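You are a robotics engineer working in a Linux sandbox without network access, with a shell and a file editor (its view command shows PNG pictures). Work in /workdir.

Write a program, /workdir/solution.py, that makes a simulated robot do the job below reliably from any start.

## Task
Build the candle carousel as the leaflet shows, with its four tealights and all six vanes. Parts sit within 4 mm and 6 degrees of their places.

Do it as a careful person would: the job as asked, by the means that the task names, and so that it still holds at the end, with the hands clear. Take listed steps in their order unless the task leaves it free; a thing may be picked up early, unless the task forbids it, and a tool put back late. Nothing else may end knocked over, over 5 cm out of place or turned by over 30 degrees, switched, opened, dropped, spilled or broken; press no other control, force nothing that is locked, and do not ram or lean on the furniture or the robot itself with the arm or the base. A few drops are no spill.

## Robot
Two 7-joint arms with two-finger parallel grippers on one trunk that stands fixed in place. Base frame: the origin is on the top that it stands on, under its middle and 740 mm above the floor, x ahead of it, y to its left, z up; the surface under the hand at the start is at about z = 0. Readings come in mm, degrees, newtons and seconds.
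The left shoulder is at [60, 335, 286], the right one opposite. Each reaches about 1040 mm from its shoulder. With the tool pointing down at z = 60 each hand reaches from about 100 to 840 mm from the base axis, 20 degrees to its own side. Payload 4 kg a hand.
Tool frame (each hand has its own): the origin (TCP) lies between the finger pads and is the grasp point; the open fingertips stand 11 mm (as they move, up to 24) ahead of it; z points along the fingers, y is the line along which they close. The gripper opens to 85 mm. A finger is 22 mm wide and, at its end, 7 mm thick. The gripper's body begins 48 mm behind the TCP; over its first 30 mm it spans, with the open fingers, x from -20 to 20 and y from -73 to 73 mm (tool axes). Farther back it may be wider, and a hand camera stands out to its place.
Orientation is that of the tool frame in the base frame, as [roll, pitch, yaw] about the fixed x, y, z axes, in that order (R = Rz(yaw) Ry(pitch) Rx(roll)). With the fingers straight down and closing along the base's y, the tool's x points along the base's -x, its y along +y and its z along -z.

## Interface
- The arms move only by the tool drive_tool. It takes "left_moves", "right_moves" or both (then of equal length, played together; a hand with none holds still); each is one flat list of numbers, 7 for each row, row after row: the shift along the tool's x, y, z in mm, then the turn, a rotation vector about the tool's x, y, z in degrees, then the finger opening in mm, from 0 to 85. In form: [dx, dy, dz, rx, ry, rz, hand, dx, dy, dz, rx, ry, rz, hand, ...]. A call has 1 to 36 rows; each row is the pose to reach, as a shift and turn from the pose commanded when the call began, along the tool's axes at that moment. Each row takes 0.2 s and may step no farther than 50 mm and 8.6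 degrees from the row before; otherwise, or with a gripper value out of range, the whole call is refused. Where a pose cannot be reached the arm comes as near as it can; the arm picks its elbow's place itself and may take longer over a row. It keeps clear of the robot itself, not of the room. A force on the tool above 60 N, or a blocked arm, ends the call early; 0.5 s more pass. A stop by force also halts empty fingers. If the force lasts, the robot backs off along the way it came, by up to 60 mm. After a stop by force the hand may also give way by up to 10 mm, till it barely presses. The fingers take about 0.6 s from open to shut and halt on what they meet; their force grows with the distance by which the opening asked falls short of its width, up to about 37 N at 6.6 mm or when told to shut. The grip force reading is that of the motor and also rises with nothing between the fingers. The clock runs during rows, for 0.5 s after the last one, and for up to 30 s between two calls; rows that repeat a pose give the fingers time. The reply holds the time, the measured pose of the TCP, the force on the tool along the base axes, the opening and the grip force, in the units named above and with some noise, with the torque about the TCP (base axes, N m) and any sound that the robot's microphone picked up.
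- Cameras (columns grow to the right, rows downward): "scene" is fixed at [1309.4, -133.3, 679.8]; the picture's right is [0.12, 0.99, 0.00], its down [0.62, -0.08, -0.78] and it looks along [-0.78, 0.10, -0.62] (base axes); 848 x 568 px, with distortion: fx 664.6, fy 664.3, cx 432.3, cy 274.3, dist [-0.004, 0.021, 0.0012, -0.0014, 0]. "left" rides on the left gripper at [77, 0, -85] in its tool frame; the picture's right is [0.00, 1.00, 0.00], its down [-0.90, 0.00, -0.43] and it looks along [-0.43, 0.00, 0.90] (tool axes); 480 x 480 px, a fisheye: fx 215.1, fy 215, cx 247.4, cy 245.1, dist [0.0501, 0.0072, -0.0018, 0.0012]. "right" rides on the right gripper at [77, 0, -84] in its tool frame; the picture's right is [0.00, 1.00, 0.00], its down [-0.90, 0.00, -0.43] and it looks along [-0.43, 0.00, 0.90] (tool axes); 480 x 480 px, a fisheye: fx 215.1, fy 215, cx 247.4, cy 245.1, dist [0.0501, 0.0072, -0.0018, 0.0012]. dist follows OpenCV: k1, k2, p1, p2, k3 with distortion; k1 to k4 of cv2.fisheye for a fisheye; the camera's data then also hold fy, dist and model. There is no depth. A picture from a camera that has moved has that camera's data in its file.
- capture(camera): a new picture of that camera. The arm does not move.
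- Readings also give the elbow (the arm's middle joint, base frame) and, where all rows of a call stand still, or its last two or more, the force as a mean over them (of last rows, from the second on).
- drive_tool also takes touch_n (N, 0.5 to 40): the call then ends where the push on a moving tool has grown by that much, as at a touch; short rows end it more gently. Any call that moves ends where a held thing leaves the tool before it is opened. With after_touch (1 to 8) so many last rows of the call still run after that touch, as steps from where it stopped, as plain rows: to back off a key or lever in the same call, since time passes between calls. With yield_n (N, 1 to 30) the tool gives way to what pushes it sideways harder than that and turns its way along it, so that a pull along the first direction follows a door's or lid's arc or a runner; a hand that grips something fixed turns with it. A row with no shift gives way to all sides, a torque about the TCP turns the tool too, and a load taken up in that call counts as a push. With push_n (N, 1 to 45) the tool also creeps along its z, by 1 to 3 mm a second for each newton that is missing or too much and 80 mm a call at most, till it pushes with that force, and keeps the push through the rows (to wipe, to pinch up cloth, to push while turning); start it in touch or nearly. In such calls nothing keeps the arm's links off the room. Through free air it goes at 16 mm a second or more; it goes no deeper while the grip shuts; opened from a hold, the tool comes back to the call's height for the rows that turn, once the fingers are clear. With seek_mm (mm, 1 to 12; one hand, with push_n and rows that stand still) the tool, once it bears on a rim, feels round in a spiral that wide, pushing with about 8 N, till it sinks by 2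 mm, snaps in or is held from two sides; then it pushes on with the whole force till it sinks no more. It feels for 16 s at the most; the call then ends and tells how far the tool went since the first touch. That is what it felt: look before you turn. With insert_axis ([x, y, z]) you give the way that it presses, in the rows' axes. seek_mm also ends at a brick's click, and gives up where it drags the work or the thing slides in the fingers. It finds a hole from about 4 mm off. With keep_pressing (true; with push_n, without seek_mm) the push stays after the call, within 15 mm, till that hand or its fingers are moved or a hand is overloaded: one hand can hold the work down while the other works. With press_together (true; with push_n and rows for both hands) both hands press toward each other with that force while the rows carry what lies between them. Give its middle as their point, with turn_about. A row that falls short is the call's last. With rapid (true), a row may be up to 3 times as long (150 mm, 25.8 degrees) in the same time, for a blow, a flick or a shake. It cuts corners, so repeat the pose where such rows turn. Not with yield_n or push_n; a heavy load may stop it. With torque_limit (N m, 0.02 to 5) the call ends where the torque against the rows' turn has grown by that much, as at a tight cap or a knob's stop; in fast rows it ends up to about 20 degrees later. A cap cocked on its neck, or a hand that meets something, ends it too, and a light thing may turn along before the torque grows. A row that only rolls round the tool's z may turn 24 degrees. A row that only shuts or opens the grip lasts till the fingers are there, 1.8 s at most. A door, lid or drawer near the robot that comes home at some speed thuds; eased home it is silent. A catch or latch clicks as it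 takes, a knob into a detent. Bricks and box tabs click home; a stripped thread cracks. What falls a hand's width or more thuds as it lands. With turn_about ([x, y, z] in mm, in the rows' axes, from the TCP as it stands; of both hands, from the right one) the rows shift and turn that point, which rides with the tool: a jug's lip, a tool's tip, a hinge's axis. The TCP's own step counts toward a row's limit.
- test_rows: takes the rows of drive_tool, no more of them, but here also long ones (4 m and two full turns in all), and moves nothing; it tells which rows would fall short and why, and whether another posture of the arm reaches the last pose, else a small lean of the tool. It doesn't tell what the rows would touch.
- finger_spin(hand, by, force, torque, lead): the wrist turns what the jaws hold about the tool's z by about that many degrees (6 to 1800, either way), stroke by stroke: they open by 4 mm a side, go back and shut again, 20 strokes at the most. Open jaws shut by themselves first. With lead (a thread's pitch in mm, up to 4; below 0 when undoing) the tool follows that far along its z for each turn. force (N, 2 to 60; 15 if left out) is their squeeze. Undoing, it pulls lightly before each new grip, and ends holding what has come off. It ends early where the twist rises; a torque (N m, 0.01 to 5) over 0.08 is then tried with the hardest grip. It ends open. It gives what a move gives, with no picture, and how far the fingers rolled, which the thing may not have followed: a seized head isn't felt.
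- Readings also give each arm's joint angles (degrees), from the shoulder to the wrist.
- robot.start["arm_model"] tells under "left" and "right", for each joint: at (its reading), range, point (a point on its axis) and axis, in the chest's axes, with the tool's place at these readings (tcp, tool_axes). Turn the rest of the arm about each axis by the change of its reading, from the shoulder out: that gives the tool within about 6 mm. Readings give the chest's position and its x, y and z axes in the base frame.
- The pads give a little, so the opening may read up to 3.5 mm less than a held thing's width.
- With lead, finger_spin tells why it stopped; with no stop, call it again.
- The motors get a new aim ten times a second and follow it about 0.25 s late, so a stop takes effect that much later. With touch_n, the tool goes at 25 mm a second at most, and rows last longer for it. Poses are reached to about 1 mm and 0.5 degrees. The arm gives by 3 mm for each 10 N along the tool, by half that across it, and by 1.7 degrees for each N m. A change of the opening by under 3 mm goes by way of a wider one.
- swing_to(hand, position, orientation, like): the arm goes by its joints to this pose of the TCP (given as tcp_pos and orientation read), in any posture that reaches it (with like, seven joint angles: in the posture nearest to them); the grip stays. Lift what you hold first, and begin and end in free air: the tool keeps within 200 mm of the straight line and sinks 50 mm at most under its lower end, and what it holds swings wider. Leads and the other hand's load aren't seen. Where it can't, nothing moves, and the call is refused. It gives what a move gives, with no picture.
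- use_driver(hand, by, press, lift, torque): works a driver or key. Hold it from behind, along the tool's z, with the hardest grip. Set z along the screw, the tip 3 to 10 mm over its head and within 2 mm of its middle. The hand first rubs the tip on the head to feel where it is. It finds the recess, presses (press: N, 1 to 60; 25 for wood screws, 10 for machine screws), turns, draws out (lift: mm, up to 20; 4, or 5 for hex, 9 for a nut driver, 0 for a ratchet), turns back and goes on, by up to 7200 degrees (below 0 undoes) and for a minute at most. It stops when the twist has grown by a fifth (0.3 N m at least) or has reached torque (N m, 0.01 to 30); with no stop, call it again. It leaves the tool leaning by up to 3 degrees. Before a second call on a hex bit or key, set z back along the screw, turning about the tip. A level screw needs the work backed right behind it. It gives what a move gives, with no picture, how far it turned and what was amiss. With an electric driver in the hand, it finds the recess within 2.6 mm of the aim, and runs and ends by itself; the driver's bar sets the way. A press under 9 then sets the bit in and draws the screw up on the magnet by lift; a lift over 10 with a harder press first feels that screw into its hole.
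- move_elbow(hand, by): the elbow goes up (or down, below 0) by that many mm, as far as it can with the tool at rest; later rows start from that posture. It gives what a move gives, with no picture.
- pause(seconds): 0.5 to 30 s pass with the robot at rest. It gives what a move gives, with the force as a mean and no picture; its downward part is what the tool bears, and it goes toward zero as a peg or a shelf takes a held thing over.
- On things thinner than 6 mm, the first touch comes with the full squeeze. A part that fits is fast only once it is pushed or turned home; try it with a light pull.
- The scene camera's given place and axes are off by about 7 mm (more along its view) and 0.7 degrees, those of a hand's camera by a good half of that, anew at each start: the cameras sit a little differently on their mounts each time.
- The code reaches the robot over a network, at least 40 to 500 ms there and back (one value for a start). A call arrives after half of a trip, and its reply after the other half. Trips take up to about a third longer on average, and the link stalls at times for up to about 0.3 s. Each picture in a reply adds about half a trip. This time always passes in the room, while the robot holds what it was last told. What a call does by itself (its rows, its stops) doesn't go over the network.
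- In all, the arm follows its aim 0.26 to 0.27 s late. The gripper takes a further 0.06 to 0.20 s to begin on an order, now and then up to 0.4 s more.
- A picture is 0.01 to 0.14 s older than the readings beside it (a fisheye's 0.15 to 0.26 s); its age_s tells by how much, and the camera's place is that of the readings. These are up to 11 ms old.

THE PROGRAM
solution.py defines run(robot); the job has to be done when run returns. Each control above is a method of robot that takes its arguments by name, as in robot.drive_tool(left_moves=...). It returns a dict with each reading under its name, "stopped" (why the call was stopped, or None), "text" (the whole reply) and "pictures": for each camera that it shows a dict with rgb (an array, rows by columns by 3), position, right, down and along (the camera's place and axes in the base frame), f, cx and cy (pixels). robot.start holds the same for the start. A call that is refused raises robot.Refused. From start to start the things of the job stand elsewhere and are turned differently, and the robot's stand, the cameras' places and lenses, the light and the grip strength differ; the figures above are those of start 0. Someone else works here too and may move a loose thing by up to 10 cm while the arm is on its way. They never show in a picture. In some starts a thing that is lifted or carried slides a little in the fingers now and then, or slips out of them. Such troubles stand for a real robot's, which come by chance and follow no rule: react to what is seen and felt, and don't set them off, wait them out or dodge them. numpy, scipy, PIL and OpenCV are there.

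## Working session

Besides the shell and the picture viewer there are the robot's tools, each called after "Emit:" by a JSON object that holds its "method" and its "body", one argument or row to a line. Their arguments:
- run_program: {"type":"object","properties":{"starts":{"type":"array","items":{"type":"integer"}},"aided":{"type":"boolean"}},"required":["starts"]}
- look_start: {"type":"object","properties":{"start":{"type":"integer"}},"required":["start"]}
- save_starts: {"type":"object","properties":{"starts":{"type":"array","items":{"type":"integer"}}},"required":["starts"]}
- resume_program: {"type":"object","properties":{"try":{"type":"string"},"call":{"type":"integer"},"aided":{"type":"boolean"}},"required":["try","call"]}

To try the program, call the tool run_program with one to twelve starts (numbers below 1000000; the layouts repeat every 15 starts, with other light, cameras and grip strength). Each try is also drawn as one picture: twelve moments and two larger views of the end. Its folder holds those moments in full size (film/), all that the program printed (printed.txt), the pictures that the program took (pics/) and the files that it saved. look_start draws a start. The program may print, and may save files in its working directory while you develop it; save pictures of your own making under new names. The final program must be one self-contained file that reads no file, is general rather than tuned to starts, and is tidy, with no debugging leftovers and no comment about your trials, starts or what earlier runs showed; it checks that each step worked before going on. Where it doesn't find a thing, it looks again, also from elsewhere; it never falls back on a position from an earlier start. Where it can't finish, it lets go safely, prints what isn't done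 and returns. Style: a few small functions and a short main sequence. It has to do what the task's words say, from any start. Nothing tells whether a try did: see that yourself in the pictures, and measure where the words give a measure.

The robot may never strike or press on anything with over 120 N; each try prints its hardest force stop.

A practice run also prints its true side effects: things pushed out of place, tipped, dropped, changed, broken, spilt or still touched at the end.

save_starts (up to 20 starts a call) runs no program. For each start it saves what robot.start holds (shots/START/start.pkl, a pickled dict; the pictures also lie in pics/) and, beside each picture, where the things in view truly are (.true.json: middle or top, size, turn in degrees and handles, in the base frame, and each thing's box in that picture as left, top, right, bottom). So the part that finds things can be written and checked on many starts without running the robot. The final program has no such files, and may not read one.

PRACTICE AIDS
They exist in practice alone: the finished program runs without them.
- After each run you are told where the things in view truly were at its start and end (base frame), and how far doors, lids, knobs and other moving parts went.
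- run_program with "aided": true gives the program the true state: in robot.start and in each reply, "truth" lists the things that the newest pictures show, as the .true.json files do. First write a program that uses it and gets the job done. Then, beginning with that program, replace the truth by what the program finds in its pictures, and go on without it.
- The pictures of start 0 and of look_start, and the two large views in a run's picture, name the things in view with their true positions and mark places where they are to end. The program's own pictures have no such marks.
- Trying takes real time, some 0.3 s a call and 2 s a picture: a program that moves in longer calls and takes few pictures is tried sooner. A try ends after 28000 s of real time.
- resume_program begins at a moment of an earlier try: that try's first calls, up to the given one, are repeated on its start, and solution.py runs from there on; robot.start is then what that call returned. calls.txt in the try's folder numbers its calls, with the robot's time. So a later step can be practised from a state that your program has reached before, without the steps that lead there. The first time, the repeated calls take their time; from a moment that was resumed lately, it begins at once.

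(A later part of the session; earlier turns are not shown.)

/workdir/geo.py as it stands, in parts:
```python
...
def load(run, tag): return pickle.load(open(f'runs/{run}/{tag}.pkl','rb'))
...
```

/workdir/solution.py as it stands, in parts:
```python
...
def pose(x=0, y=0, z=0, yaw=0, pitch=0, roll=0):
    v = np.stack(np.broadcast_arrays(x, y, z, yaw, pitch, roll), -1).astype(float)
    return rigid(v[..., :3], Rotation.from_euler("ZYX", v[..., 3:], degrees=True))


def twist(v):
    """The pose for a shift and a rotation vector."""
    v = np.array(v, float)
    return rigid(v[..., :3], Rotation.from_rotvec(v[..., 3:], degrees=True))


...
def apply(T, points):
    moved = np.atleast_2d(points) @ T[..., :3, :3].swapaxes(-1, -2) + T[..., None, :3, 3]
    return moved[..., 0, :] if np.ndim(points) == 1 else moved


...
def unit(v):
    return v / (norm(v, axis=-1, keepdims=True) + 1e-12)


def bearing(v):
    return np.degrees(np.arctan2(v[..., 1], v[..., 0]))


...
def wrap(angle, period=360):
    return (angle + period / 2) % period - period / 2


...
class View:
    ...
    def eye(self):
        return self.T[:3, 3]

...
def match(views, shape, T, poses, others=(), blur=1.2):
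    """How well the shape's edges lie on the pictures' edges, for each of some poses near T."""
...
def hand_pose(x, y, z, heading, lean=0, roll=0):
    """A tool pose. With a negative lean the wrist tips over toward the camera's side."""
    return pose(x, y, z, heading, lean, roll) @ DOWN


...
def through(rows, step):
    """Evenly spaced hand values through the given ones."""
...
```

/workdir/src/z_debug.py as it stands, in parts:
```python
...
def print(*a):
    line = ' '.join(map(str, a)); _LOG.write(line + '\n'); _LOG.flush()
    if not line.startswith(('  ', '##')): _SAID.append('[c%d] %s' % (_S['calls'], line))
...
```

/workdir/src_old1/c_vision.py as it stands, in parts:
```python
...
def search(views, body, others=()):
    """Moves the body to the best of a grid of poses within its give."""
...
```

```bash
cd /workdir; for s in 120 126 134; do python3 - runs/020_start$s/log.txt <<'EOF'
import sys,re
L=open(sys.argv[1]).read().split('\n')
last=None
for i,l in enumerate(L):
    m=re.search(r"hardest press[^:]*: '([^']*)'",l)
    if m and m.group(1)!=last:
        last=m.group(1); print('PRESS',last,re.sub(r' +',' ',l)[:150])
    if ('held up' in l or 'way down' in l) and not l.startswith('  '):
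        c=[x for x in L[max(0,i-4):i] if x.startswith('  c')]
        s=re.sub(' +',' ',c[-1 if 'held' in l else -2]) if c else ''
        s=re.sub(r' t\d+/\d+|\{.*| d\[.*?\]','',s)
        print(sys.argv[1][14:17],l[-8:],'|',s[:170])
EOF
done
```

```text
PRESS 46 N  c187 t415/690 r n3 d[-0. -0. 25.] p[483.1 97. 68. ] o[-170.6 0. -0.3] F[-0.9 -0.1 -0.2] w38.0 j76,80,92,71,98,-95,-175 e352 touch_n=5 {'the right upp
PRESS 73 N  c190 t417/697 r n3 d[ 1. -0.6 0.5] p[479.6 100.7 69.2] o[-169.7 -1.5 -0.1] F[0.5 0.5 0.3] w38.0 j75,82,97,69,94,-100,-175 e335 touch_n=4 {'the right 
PRESS 82 N  c191 t418/698 r n2 d[ 0.6 -0.1 7.5] p[481.2 101.5 63.4] o[-169.8 -1.5 -0.3] F[-0.8 0.7 1. ] w38.0 j75,83,97,69,93,-100,-175 e330 touch_n=4 {'the righ
PRESS 86 N  c192 t420/700 r n2 d[1.3 4.5 5.2] p[483.7 96.9 57.2] o[-169.7 -1.4 -0.4] F[ 0.7 0.6 -0.8] w38.0 j74,83,97,69,93,-100,-174 e325 touch_n=4 {'the right 
PRESS 87 N  c195 t422/704 r n1 d[-0.4 -0.4 0.4] p[484.5 94.1 56. ] o[-170. -1.4 -0.3] F[0.1 0.1 0. ] w38.0 j74,84,97,70,93,-100,-174 e323 touch_n=4 {'the right u
PRESS 90 N  c196 t423/705 r n3 d[ 0.3 -0.1 4. ] p[483.9 94.9 51.6] o[-169.9 -1.4 -0.3] F[-0.2 0.7 0. ] w38.0 j75,84,96,70,92,-99,-174 e319 touch_n=2.5 {'the righ
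PRESS 91 N  c221 t446/738 r n1 d[0.2 0. 0.4] p[483.7 95.7 56.2] o[-169.8 -1.5 -0.4] F[-0.5 -0.4 0.3] w38.0 j74,84,97,69,92,-100,-174 e320 touch_n=4 {'the right u
PRESS 93 N  c222 t448/740 r n3 d[ 0.3 -0.1 4. ] p[484.4 95.9 52.3] o[-169.9 -1.5 -0.4] F[ 0.1 -0.5 -0.8] w38.0 j74,84,97,69,92,-100,-174 e317 touch_n=2.5 {'the r
120  its way |  c979 r n20 p[ 651.2 -281.2 79. ] o[-115.6 33.3 0.3] F[0.2 0.1 0.2] w85.3 j-42,66,-62,87,36,39,47 e460 row 18: the arm was blocked (upper arm on something outside); the c
120  its way |  c1000 r n20 p[ 622.2 -263.4 84.3] o[-130.8 34.2 0.5] F[ 0.5 0.5 -0.2] w85.1 j-41,56,-56,103,48,20,16 e519 row 16: the arm was blocked (upper arm on something outside); t
120  its way |  c1077 r n17 p[ 535.9 -380.4 260.3] o[-115.9 30.1 0.2] F[ 1.1 -0.2 -1.1] w85.0 j-40,25,-22,92,-23,62,95 e668 row 16: the arm was blocked (upper arm on something outside);
120 way down |  c1090 r n20 p[643.5 -34.4 112.6] o[ 0. 0.6 -0.1] F[ 0.4 -0.1 1.7] w11.9 j17,60,-27,47,23,76,142 e497 touch_n=5 row 17: TOUCH 
120 way down |  c1096 r n20 p[585. -81.4 112.5] o[104.6 -0.5 0.3] F[ 1. -0.3 1.5] w11.9 j32,47,15,72,-13,62,-91 e570 touch_n=5 row 17: TOUCH 
PRESS 294 N  c1382 t3136/5919 r n15 d[ 5. 78. 182.6] p[ 554.3 -213.9 232.6] o[-135.2 35.6 1.8] F[ 0.1 0.4 -0.4] w84.6 j-38,25,-51,112,-3,21,42 e669 row 5: the arm
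120  its way |  c1382 r n15 p[ 554.3 -213.9 232.6] o[-135.2 35.6 1.8] F[ 0.1 0.4 -0.4] w84.6 j-38,25,-51,112,-3,21,42 e669 row 5: the arm was blocked (upper arm on something outside); t
120 way down |  c1397 r n8 p[662.6 -54.5 100.5] o[-0.2 0.4 0.4] F[-0.2 -0.3 1. ] w11.9 j10,66,-47,45,42,80,137 e458 touch_n=5 row 6: TOUCH 
120 way down |  c1403 r n19 p[605.2 -78. 166.3] o[90. 29.9 0.1] F[ 0.4 -0.7 1.3] w11.9 j44,62,27,38,1,96,-117 e479 touch_n=5 row 10: TOUCH 
120 way down |  c1603 r n11 p[ 502. -238. 181.] o[ 44.9 -39.5 20.2] F[-0.8 0.4 0.5] w12.1 j14,35,44,113,-69,77,-59 e628 touch_n=5 row 11: TOUCH 
120  its way |  c1792 r n17 p[ 521.4 -308.5 233.7] o[-104.5 31.9 0.9] F[-0.5 -0.4 0.3] w85.5 j-41,28,-34,97,-19,56,96 e655 row 16: the arm was blocked (upper arm on something outside); 
126  its way |  c924 r n18 p[646.1 -44. 212.7] o[89.8 19.9 -0.5] F[-0.1 0.6 0.3] w85.2 j35,71,97,2,-77,117,-116 e410 
PRESS 84 N  c1081 t2538/5535 r n18 d[ 59.7 18.1 164.8] p[ 577.7 -340.8 208.9] o[-170.1 26.7 0.4] F[-0.2 0.2 -0.9] w84.9 j-39,26,-46,108,32,28,-15 e664 row 6: the
126  its way |  c1081 r n18 p[ 577.7 -340.8 208.9] o[-170.1 26.7 0.4] F[-0.2 0.2 -0.9] w84.9 j-39,26,-46,108,32,28,-15 e664 row 6: the arm was blocked (upper arm on something outside); 
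126  its way |  c1083 r n12 p[ 594.7 -333. 206.6] o[-162.8 24.8 0.8] F[1. 0. 1.1] w84.9 j-39,31,-50,103,32,34,-7 e649 row 3: the arm was blocked (upper arm on something outside); the co
134  its way |  c418 l n19 p[553.6 -51.1 203.8] o[ 20.8 -10.2 0.1] F[-0.4 0.5 2.4] w16.0 j27,48,-35,59,36,77,99 e563 row 13: the force on the tool passed its limit at 60 N (the readings
134  its way |  c431 r n11 p[594.9 -73.4 171.7] o[-161.7 42.9 -10. ] F[-1.1 2.3 0.8] w85.3 j19,29,-2,116,39,-11,-40 e653 row 11: the arm was blocked (hand on something outside); the com
PRESS 83 N  c938 t3715/10535 r n12 d[ 111.3 147.1 -122.1] p[ 685.6 -426.4 193.1] o[-167.7 34.5 1.3] F[ 0. 0.2 -0.8] w85.0 j-40,38,-38,95,25,22,5 e621 row 5: the 
134  its way |  c938 r n12 p[ 685.6 -426.4 193.1] o[-167.7 34.5 1.3] F[ 0. 0.2 -0.8] w85.0 j-40,38,-38,95,25,22,5 e621 row 5: the arm was blocked (upper arm on something outside); the c
134  its way |  c947 r n14 p[ 725.4 -436.6 174.7] o[-168.5 34.8 1.1] F[ 0.3 0. -0.1] w85.0 j-40,46,-44,87,39,25,-4 e577 row 7: the arm was blocked (upper arm on something outside); the 
134  its way |  c959 r n12 p[ 688.7 -411. 164.3] o[-174.2 34.9 0.3] F[-0.2 -0.4 -0.4] w85.0 j-40,43,-45,98,59,22,-32 e596 row 4: the arm was blocked (upper arm on something outside); th
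134  its way |  c968 r n20 p[ 685.2 -437.7 197.7] o[-164.3 24.3 0.5] F[-0.3 0.7 -0.2] w85.0 j-40,43,-45,81,29,43,8 e592 row 14: the arm was blocked (upper arm on something outside); the
134  its way |  c1376 r n20 p[ 644.8 -278. 80. ] o[-107.4 34. 0.5] F[ 0.5 0.5 -0.7] w85.0 j-42,69,-65,84,35,46,56 e439 row 20: the arm was blocked (upper arm on something outside); the 
```

```bash
cd /workdir; ls runs/020_start120 | grep -v "^n[0-9]\|^ck" | head; sed -n '5,9p' runs/020_start120/calls.txt | cut -c1-300; grep -h "ELBOW" runs/018_*/log.txt | wc -l; grep -h -A1 -B1 "ELBOW" runs/018_start10[38]/log.txt | sed -E 's/ +/ /g; s/ F\[[^]]*\]//; s/ d\[[^]]*\]//' | cut -c1-130 | head -16; grep -m1 "c187 " runs/020_start120/log.txt | cut -c150-420
```

```text
calls.txt
film
film.png
log.txt
pics
printed.txt
solution.py
5 10.8 s drive_tool
6 11.0 s capture
7 17.4 s test_rows
8 20.2 s drive_tool
9 20.4 s capture
27
 ELBOW {'hand': 'right', 'by': 400} [226.4, -384.0, 668.5]
 c3 t5/6 r n12 p[ 500.3 -290. 330. ] o[-69.9 -0.1 0. ] w85.0 j-4,18,-13,79,4,81,100 e685 
--
 c187 t324/591 l n15 p[568.3 -34.3 182.5] o[ 0.5 -15. -0.4] w13.9 j11,58,-69,71,67,79,102 e515 
 ELBOW {'hand': 'left', 'by': 400} [275.9, 160.4, 603.9]
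 c189 t329/597 l n2 p[568.4 -34.1 166.8] o[ 0.6 -15. -0.4] w13.9 j39,41,-2,74,13,53,131 e604 touch_n=5 
--
 ELBOW {'hand': 'right', 'by': 400} [201.4, -292.1, 679.1]
 c3 t6/7 r n11 p[ 526.2 -330.9 310.1] o[70.7 0. 0.2] w85.1 j7,22,11,78,-4,80,-105 e676 
--
 c36 t87/144 r n14 p[495. -2.1 132.8] o[-20.2 20.1 0.1] w85.1 j9,58,-45,63,20,79,112 e512 
 ELBOW {'hand': 'right', 'by': 400} [373.5, -222.0, 545.3]
 c40 t93/152 r n17 p[483.2 33.5 162.4] o[-109.9 0.1 0.2] w85.1 j46,40,11,75,-7,64,35 e603 
 c43 t98/159 r n17 p[443.1 17.4 121.6] o[159.9 24.9 0.1] w85.1 j88,45,52,100,-17,39,-56 e577 
 ELBOW {'hand': 'right', 'by': 400} [182.7, -111.7, 624.7]
 c47 t104/169 r n17 p[460.3 -41.3 146.3] o[74.8 -9.9 -0. ] w85.1 j37,29,8,99,-16,44,-124 e649 
he right upper arm leant on something, up to 46 N': '', 'hardest press of base, trunk or arm so far': '46 N'}
```

```bash
cd /workdir; cat > j1.py <<'EOF'
import re,glob,numpy as np,sys
from scipy.spatial.transform import Rotation
src=open('solution.py').read(); ns={}; exec(src,ns); globals().update({k:ns[k] for k in ('hand_pose','apply','unit','norm','bearing','wrap')})
for f in sorted(sum([glob.glob('runs/%s_*/log.txt'%r) for r in sys.argv[1:]],[])):
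  out=''
  for h,side in (('r',-1),('l',1)):
    R=[]
    for l in open(f):
        m=re.match(r'  c(\d+) t\S+ %s n(\d+) d\[.*?\] p\[(.*?)\] o\[(.*?)\].* j(-?\d+(?:,-?\d+){6}) e(\d+)'%h,l)
        if m:
            p=list(map(float,m.group(3).split())); o=list(map(float,m.group(4).split())); j=list(map(int,m.group(5).split(',')))
            w=apply(hand_pose(*p,*o),(0,0,-310))-(60,335*side,286)
            a=np.radians(j[0]*-side); b=np.radians(j[1]); e=421*np.array([np.sin(b)*np.cos(a),np.sin(b)*np.sin(a),np.cos(b)])
            aside=unit(np.cross((0,0,1),w)); up=np.cross(unit(w),aside)
            R.append((j[0],bearing(w),np.degrees(np.arctan2(e@aside,e@up)),e[1],j[1]))
    R=np.array(R); out+=' | %s j1min %d azim %d..%d swivel %s elbow y %d..%d'%(h,R[:,0].min(),R[:,1].min(),R[:,1].max(),np.percentile(R[:,2],[0,5,50,95,100]).round().astype(int),R[:,3].min(),R[:,3].max())
  print(f[5:17],out)
EOF
python3 j1.py 016 018 019
```

```text
016_start10/  | r j1min -23 azim -11..60 swivel [-37 -23   5  31  33] elbow y -91..264 | l j1min -36 azim -66..-3 swivel [-36 -11   0  11  53] elbow y -291..155
016_start13/  | r j1min -14 azim -5..51 swivel [-56 -29   3  15  58] elbow y -189..364 | l j1min -47 azim -85..6 swivel [-32 -29  -2  29  46] elbow y -275..202
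016_start14/  | r j1min -31 azim -29..82 swivel [-48 -25  -2  24  26] elbow y -133..347 | l j1min -21 azim -83..32 swivel [-59 -14   0  30  34] elbow y -234..117
016_start2/l  | r j1min -29 azim -5..51 swivel [-52 -31  -2  29  37] elbow y -163..294 | l j1min -21 azim -63..-5 swivel [-26 -15   2  19  28] elbow y -292..140
016_start3/l  | r j1min -11 azim -5..56 swivel [-29 -19   2  17  43] elbow y -27..267 | l j1min -42 azim -86..0 swivel [-26 -13   0  26  53] elbow y -267..145
016_start5/l  | r j1min -36 azim -7..56 swivel [-35 -35   6  29  46] elbow y -183..300 | l j1min -30 azim -102..0 swivel [-63 -25  -3   9  32] elbow y -267..131
016_start7/l  | r j1min -26 azim -5..52 swivel [-44 -28  -6  30  43] elbow y -113..285 | l j1min 1 azim -79..24 swivel [-28  -6   1  25  56] elbow y -283..255
016_start8/l  | r j1min -29 azim -5..57 swivel [-54 -35  -1  22  42] elbow y -167..298 | l j1min -7 azim -80..-1 swivel [-26 -20   0  23  49] elbow y -303..242
018_start103  | r j1min -11 azim -5..51 swivel [-25 -21  -2  23  23] elbow y -56..266 | l j1min -28 azim -73..5 swivel [-31 -29  -2  16  58] elbow y -277..140
018_start108  | r j1min -25 azim -5..56 swivel [-40 -13   6  31  34] elbow y -107..302 | l j1min -17 azim -59..-1 swivel [-30 -16  11  27  43] elbow y -280..155
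018_start109  | r j1min -29 azim -6..77 swivel [-52 -28  -4  20  66] elbow y -171..296 | l j1min -4 azim -75..-6 swivel [-41 -29  -1  17  52] elbow y -292..153
018_start111  | r j1min -20 azim -6..52 swivel [-44 -30 -18   6  22] elbow y -75..255 | l j1min -15 azim -63..0 swivel [-26  -7   1  19  28] elbow y -262..119
018_start114  | r j1min -29 azim -29..57 swivel [-42 -25  -7  21  39] elbow y -61..317 | l j1min -1 azim -81..2 swivel [-23 -17   4  20  42] elbow y -255..130
018_start116  | r j1min -24 azim -5..61 swivel [-44 -33   0  11  34] elbow y -78..295 | l j1min -11 azim -59..-5 swivel [-24  -9   1  34  35] elbow y -278..127
019_start100  | r j1min -36 azim -13..60 swivel [-81 -33  -9  27  45] elbow y -209..327 | l j1min -14 azim -64..-2 swivel [-23  -8   2  24  28] elbow y -260..140
019_start101  | r j1min -37 azim -10..53 swivel [-48 -38  -6  14  41] elbow y -147..372 | l j1min -136 azim -53..0 swivel [-58 -27  -3  18  44] elbow y -333..147
019_start102  | r j1min -41 azim -14..53 swivel [-40 -11  -4  22  36] elbow y -231..267 | l j1min -8 azim -55..-3 swivel [-26 -26   5  23  26] elbow y -277..141
019_start104  | r j1min -24 azim -5..59 swivel [-46 -32   2  24  41] elbow y -69..336 | l j1min -7 azim -48..-18 swivel [-37 -23  -1  24  42] elbow y -286..59
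019_start105  | r j1min -33 azim -6..57 swivel [-47 -33  -3  16  34] elbow y -182..296 | l j1min -17 azim -69..-2 swivel [-33 -22  -2  19  34] elbow y -252..108
019_start107  | r j1min -31 azim -10..51 swivel [-54 -29 -13  11  35] elbow y -185..291 | l j1min -7 azim -77..4 swivel [-36 -19   1  12  38] elbow y -267..197
```

```bash
cd /workdir; cat mock.py | cut -c1-220; cat > iksim.py <<'EOF'
import re,glob,numpy as np,sys,pickle
from scipy.spatial.transform import Rotation
src=open('solution.py').read(); ns={}; exec(src,ns); globals().update({k:v for k,v in ns.items() if not k.startswith('__')})
AM=pickle.load(open('shots/0/start.pkl','rb'))['arm_model']
def fk(h,q):
    m=AM[h]; T=pose(0,0,286); P=[];A=[]
    for at,p,a,x in zip(m['at'],m['point'],m['axis'],q):
        P.append(apply(T,np.array(p))); A.append(T[:3,:3]@a)
        T=T@pose(*p)@twist([0,0,0,*(x-at)*np.array(a)])@pose(*-np.array(p))
    E=np.eye(4); E[:3,:3]=np.array(m['tool_axes']).T; E[:3,3]=m['tcp']; E[:3,:3]=Rotation.from_matrix(E[:3,:3]).as_matrix()
    T=T@E; P=np.array(P);A=np.array(A)
    return T,np.vstack([np.cross(A,T[:3,3]-P).T/1000,A.T]),P
LIM=np.array(AM['left']['range'])
def ik(h,q,T,W=np.ones(7),it=4):
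    q=np.array(q,float)
    for _ in range(it):
        F,J,_=fk(h,q); e=np.r_[(T-F)[:3,3]/1000,Rotation.from_matrix(T[:3,:3]@F[:3,:3].T).as_rotvec()]
        J=J*W; q=np.clip(q+np.degrees(W*(J.T@np.linalg.solve(J@J.T+1e-4*np.eye(6),e))),*LIM.T)
    return q
def swivel(h,q):
    P=fk(h,q)[2]; w=P[5]-P[1]; e=P[3]-P[1]; aside=unit(np.cross((0,0,1),w)); up=np.cross(unit(w),aside)
    return np.degrees(np.arctan2(e@aside,e@up))
if __name__=='__main__':
  D=[]
  for f in sorted(glob.glob('runs/018_*/log.txt')):
    last={}
    for l in open(f):
        if 'ELBOW' in l or 'SWING' in l: last={}
        m=re.match(r'  c(\d+) t\S+ ([lr]) n(\d+) d\[.*?\] p\[(.*?)\] o\[(.*?)\].* w(\S+) j(-?\d+(?:,-?\d+){6}) e(\d+)',l)
        if m:
            h={'l':'left','r':'right'}[m.group(2)]; v=np.array(list(map(float,(m.group(4)+' '+m.group(5)).split()))); j=np.array(list(map(int,m.group(7).split(','))),float); j+=.5*np.sign(j)
            if h in last and int(m.group(3))>8 and 'touch' not in l and float(m.group(6))>80:
                v0,j0=last[h]; v1=v.copy(); v1[3]=v0[3]+wrap(v[3]-v0[3]); q=j0
                for r in through(np.array([v0,v1]),30): q=ik(h,q,hand_pose(*r),it=2)
                if abs(q[6]-j[6])<90: D.append((v1[3]-v0[3],swivel(h,j0),swivel(h,j),swivel(h,q)))
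            last[h]=(v,j)
  D=np.array(D); print(len(D)); print(D[::len(D)//25].round().astype(int).tolist()); print('rms drift',np.std(D[:,2]-D[:,1]),'rms err',np.std(D[:,2]-D[:,3]),np.median(abs(D[:,2]-D[:,3])))
EOF
python3 iksim.py
```

```text
import dev; from dev import *
import json,sys,time
G_=vars(dev)
VERB=[0]
def note(text,*a):
    if VERB[0] and not a: print('##',text)
G_['note']=note
class Robot:
    class Refused(Exception): pass
    def __init__(s,start):
        s.start=pickle.load(open('shots/%d/start.pkl'%start,'rb'));s.r=dict(s.start);s.rows=0;s.slow=0;s.worst=[];s.strain=0
    def drive_tool(s,touch_n=None,**kw):
        (k,m),=kw.items();h=k[:-6];arm=getattr(s.b,h);m=np.reshape(m,(-1,7));assert len(m)<=36
        P=arm.goal@twist(m[:,:6]);last=arm.goal
        for T in P:
            d=untwist(inv(last)@T);assert norm(d[:3])<=50 and norm(d[3:])<=8.6,d
            s.rows+=max(1,norm(d[:3])/5) if touch_n else 1; last=T
        if not touch_n and len(P)>6:
            for o in s.b.around()+[arm.other.body()]:
                ob=o.points[::3];cs=[clearance(T,arm.opening if not arm.load else arm.hold.width,ob) for T in P[1:]]
                if arm.load: cs=np.minimum(cs,[arm.load.shape.gaps(apply(inv(T@arm.load.T),ob)).min() for T in P[1:]])
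                if min(cs)<10: s.worst.append('%s%s %d %s row%d/%d n%d'%(h[0],arm.load.shape.name if arm.load else '',min(cs),o.shape.name or 'hand',np.argmin(cs)+1,len(P),len(s.b.fitted)))
        s.strain=max(s.strain,arm.strain(P).max())
        sp=np.unwrap(np.r_[arm.side*s.r[h+'_joint angles'][6],arm.wrist(P)[2]],period=360)[-1]
        if abs(sp)>180: s.worst.append(('spin',round(sp)))
        T=P[-1];s.r.update({h+'_tcp_pos':list(T[:3,3]),h+'_orientation':list(Rotation.from_matrix(T[:3,:3]).as_euler('xyz',degrees=True)),h+'_grip_width':m[-1,6] or s.w,h+'_elbow':arm.elbow(T),h+'_joint angles':[0]*6+[ar
        return s.r
    def test_rows(s,**k): return {'text':''}
    def swing_to(s,hand,like,position,orientation): s.r.update({hand+'_joint angles':like,hand+'_tcp_pos':position,hand+'_orientation':orientation}); print(np.round(position),np.round(orientation)); return s.r
    def move_elbow(s,hand,by): return {hand+'_elbow':[0,0,999]}
def _track(v,b,o=()): b.support=1;return b
_pick=pick
def pick2(bench,arm,part,hold,G): arm.robot.w=hold.width; return _pick(bench,arm,part,hold,G)
def _lower(arm,T,f,b): arm.move(T,touch_n=1);return 0
def _seek(bench,part):
    arm = bench.left if part.middle[1] > 0 else bench.right
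    retire(bench,arm.other)
    list(itertools.islice(lookouts(bench,arm,np.array([*part.middle[:2],15]),True),2))
    R=min(rests(part.shape),key=lambda R:abs(tilt(R)-tilt(part.T)))
    print('   left at tilt %.0f -> rest %.0f at'%(tilt(part.T),tilt(R)),part.middle.round())
    ax=part.T[:3,2] if tilt(R)>20 and part.shape is not VANE and part.shape is not BRIDGE else part.T[:3,0]
    T=pose(yaw=bearing(ax))@R; part.T=shifted(T,(part.middle-apply(T,part.shape.middle))*[1,1,0])
    del bench.lost[part];bench.loose.append(part)
G_.update(rims=lambda *a:np.zeros((0,3)),track=_track,pick=pick2,lower=_lower,sight=lambda *a:None,seek=_seek)
Arm.look=lambda s:None
def setup(start):
    r=Robot(start);b=r.b=Bench(r)
    t=json.load(open(glob.glob('shots/%d/pics/*scene*.true.json'%start)[0]));t=t if isinstance(t,list) else t['things']
    def body(x):
        sh=SHAPES[x['name'].split()[1]];T=pose(yaw=x['yaw']+30*(sh is HUB))@LAID_OUT.get(sh,pose())
        return Body(sh,shifted(T,(np.array(x['centre'])-apply(T,sh.middle))*[1,1,0]))
    B=[body(x) for x in t]
    G_['find']=lambda v,shape,*a,**k:[x for x in B if x.shape is shape]
    def cal(bench,arm):
        G_['refine']=lambda views,bodies,**k:(setattr(bodies[0],'support',1),{arm.name:np.eye(4)})[1]
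        class V: T=np.eye(4)
        Arm.look=lambda s:V()
        T=bench.base.T; calibrate0(bench,arm); bench.base.T=T; return True
    G_['calibrate']=cal
    dev.survey(b)
    return r,b
calibrate0=calibrate
if __name__=='__main__':
    VERB[0]=len(sys.argv)==2
    for st in map(int,sys.argv[1:]):
        t=time.time();r,b=setup(st);n=len(b.loose);r0=r.rows
        for step in STEPS:
            for _ in range(COUNTS[step.shape]):
                if any(x.shape is step.shape for x in b.loose): dev.install(b,step)
        inspect(b,b.placed(VANE),2)
        for a in b.arms: retire(b,a)
        print(st,n,len(b.fitted),'rows',round(r0),round(r.rows),'strain %.0f'%r.strain,r.worst,'%.0fs'%(time.time()-t))
184
[[-76, 7, 24, 25], [45, 8, -3, -2], [45, 2, -6, -6], [141, -3, -18, -16], [45, 25, 12, 13], [53, -16, -11, -11], [-50, -14, -22, -24], [85, -29, -31, -30], [70, 13, 12, 12], [-74, 9, 16, 17], [-104, -13, -5, -5], [-74, -3, -1, -1], [45, 1, 0, 0], [-119, -9, 1, -6], [45, -5, -20, -20], [39, -12, -9, -9], [-77, 9, 29, 28], [45, 5, -5, -5], [81, -5, -2, -2], [131, 16, -1, -2], [-76, 10, 29, 28], [45, 7, -4, -4], [-69, -18, -8, -9], [-101, -26, -6, -7], [-95, -1, 3, 3], [144, 34, 9, 9], [45, 7, 4, 2]]
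rms drift 15.930080613651072 rms err 2.335461768447858 0.45290891505881703
```

```bash
cd /workdir; rm -rf src_v20; cp -r src src_v20; cat ed.py; python3 - <<'EOF'
import pickle,glob,numpy as np
for f in sorted(glob.glob('shots/*/start.pkl'),key=lambda f:int(f.split('/')[1])):
    s=pickle.load(open(f,'rb')); print(f.split('/')[1],np.round(s['left_joint angles']).astype(int).tolist(),np.round(s['right_joint angles']).astype(int).tolist(),np.abs(np.array(s['chest axes'])-np.eye(3)).max(),np.round(s['chest position']).tolist()) if int(f.split('/')[1])>5 else 0
EOF
grep -h "^  c[123] " runs/019*/log.txt runs/020*/log.txt | grep -c .; grep -h -c SWING runs/01[689]*/log.txt | tr '\n' ' '
```

```text
def sub(p,*pairs):
    p='/workdir/src/'+p; s=open(p).read()
    for a,b in pairs:
        assert s.count(a)==1,(p,s.count(a),a); s=s.replace(a,b)
    open(p,'w').write(s)
def between(p,a,b,new):
    p='/workdir/src/'+p; s=open(p).read()
    i=s.index(a); j=s.index(b,i) if b else len(s)
    open(p,'w').write(s[:i]+new+s[j:])
6 [-7, 18, -44, 82, 12, 85, 143] [-36, 38, -78, 92, 38, 81, 135] 0.0 [-0.0, 0.0, 286.0]
7 [-1, 17, -33, 92, 10, 74, 146] [-26, 30, -63, 82, 27, 84, 143] 0.0 [-0.0, -0.0, 286.0]
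8 [2, 21, -38, 80, 12, 83, 141] [126, -31, 79, 101, 30, 86, 129] 0.0 [-0.0, -0.0, 286.0]
9 [-5, 19, -43, 85, 13, 81, 142] [-33, 38, -74, 91, 37, 79, 135] 0.0 [0.0, 0.0, 286.0]
10 [-24, 35, -67, 82, 32, 84, 137] [-28, 25, -52, 94, 21, 71, 152] 0.0 [0.0, -0.0, 286.0]
11 [-18, 32, -56, 83, 26, 79, 141] [-19, 26, -50, 81, 20, 82, 149] 0.0 [-0.0, -0.0, 286.0]
12 [4, 17, -29, 81, 8, 84, 146] [-18, 19, -55, 88, 16, 82, 142] 0.0 [-0.0, -0.0, 286.0]
13 [-1, 18, -34, 93, 11, 72, 145] [131, -38, 75, 100, 36, 91, 121] 0.0 [-0.0, -0.0, 286.0]
14 [-11, 29, -41, 88, 19, 71, 147] [-30, 24, 24, 80, -10, 78, -126] 0.0 [-0.0, -0.0, 286.0]
29 [-5, 15, -36, 90, 9, 78, 148] [-31, 31, -62, 95, 29, 72, 143] 0.0 [0.0, 0.0, 286.0]
44 [-2, 18, -34, 94, 11, 72, 145] [-32, 33, -61, 87, 29, 77, 149] 0.0 [-0.0, -0.0, 286.0]
59 [-23, 33, -64, 80, 29, 85, 140] [-16, 30, -53, 81, 24, 81, 143] 0.0 [-0.0, -0.0, 286.0]
100 [-5, 17, -39, 88, 11, 79, 145] [-14, 20, -54, 84, 16, 84, 140] 0.0 [0.0, -0.0, 286.0]
101 [-2, 22, -40, 91, 15, 72, 139] [-32, 30, -70, 81, 28, 88, 144] 0.0 [-0.0, 0.0, 286.0]
102 [5, 21, -35, 83, 12, 80, 140] [-19, 10, -42, 96, 7, 76, 156] 0.0 [0.0, 0.0, 286.0]
103 [1, 17, -31, 92, 9, 73, 147] [-34, 36, -62, 81, 31, 82, 152] 0.0 [0.0, 0.0, 286.0]
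104 [-19, 30, -54, 83, 24, 80, 144] [-25, 32, -63, 85, 29, 80, 141] 0.0 [0.0, -0.0, 286.0]
105 [-13, 30, -44, 88, 21, 71, 146] [-28, 30, -66, 82, 27, 86, 144] 0.0 [-0.0, 0.0, 286.0]
106 [-12, 34, -51, 83, 27, 75, 139] [-3, 18, -39, 85, 12, 80, 143] 0.0 [0.0, 0.0, 286.0]
107 [-12, 22, -55, 81, 18, 86, 137] [128, -35, 78, 104, 34, 86, 124] 0.0 [-0.0, -0.0, 286.0]
108 [12, 23, -28, 83, 11, 77, 139] [45, 31, 68, 96, -30, 74, -151] 0.0 [-0.0, 0.0, 286.0]
109 [6, 19, -30, 80, 9, 83, 144] [125, -31, 78, 101, 30, 86, 130] 0.0 [-0.0, 0.0, 286.0]
110 [-5, 20, -42, 87, 14, 78, 141] [-19, 28, -48, 90, 22, 71, 148] 0.0 [-0.0, 0.0, 286.0]
111 [-2, 20, -37, 94, 13, 70, 142] [-22, 19, -59, 88, 16, 82, 142] 0.0 [-0.0, 0.0, 286.0]
112 [-16, 30, -52, 84, 24, 77, 144] [-28, 26, -52, 95, 21, 70, 152] 0.0 [0.0, 0.0, 286.0]
113 [2, 22, -39, 83, 14, 80, 139] [-35, 31, -74, 81, 29, 90, 143] 0.0 [0.0, 0.0, 286.0]
114 [-2, 20, -39, 89, 13, 75, 142] [-32, 24, 21, 80, -9, 78, -126] 0.0 [-0.0, 0.0, 286.0]
115 [6, 19, -30, 85, 10, 79, 144] [129, -31, 81, 98, 30, 88, 129] 0.0 [-0.0, 0.0, 286.0]
116 [-5, 18, -39, 88, 11, 79, 145] [-26, 31, -63, 83, 28, 83, 142] 0.0 [-0.0, 0.0, 286.0]
12
0 2 0 2 0 0 0 2 0 0 2 0 0 0 0 4 0 0 0 2 
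```

```bash
cd /workdir; python3 - <<'EOF'
import cv2,glob,numpy as np
ims=[cv2.putText(cv2.resize(cv2.imread(glob.glob('shots/%d/pics/*scene.png'%s)[0]),(530,355),interpolation=cv2.INTER_AREA),str(s),(5,25),0,.9,(0,0,255),2) for s in (0,6,14,8,13,109)]
cv2.imwrite('v/racks.png',np.vstack([np.hstack(ims[:3]),np.hstack(ims[3:])]))
EOF
```

```text
(no output)
```

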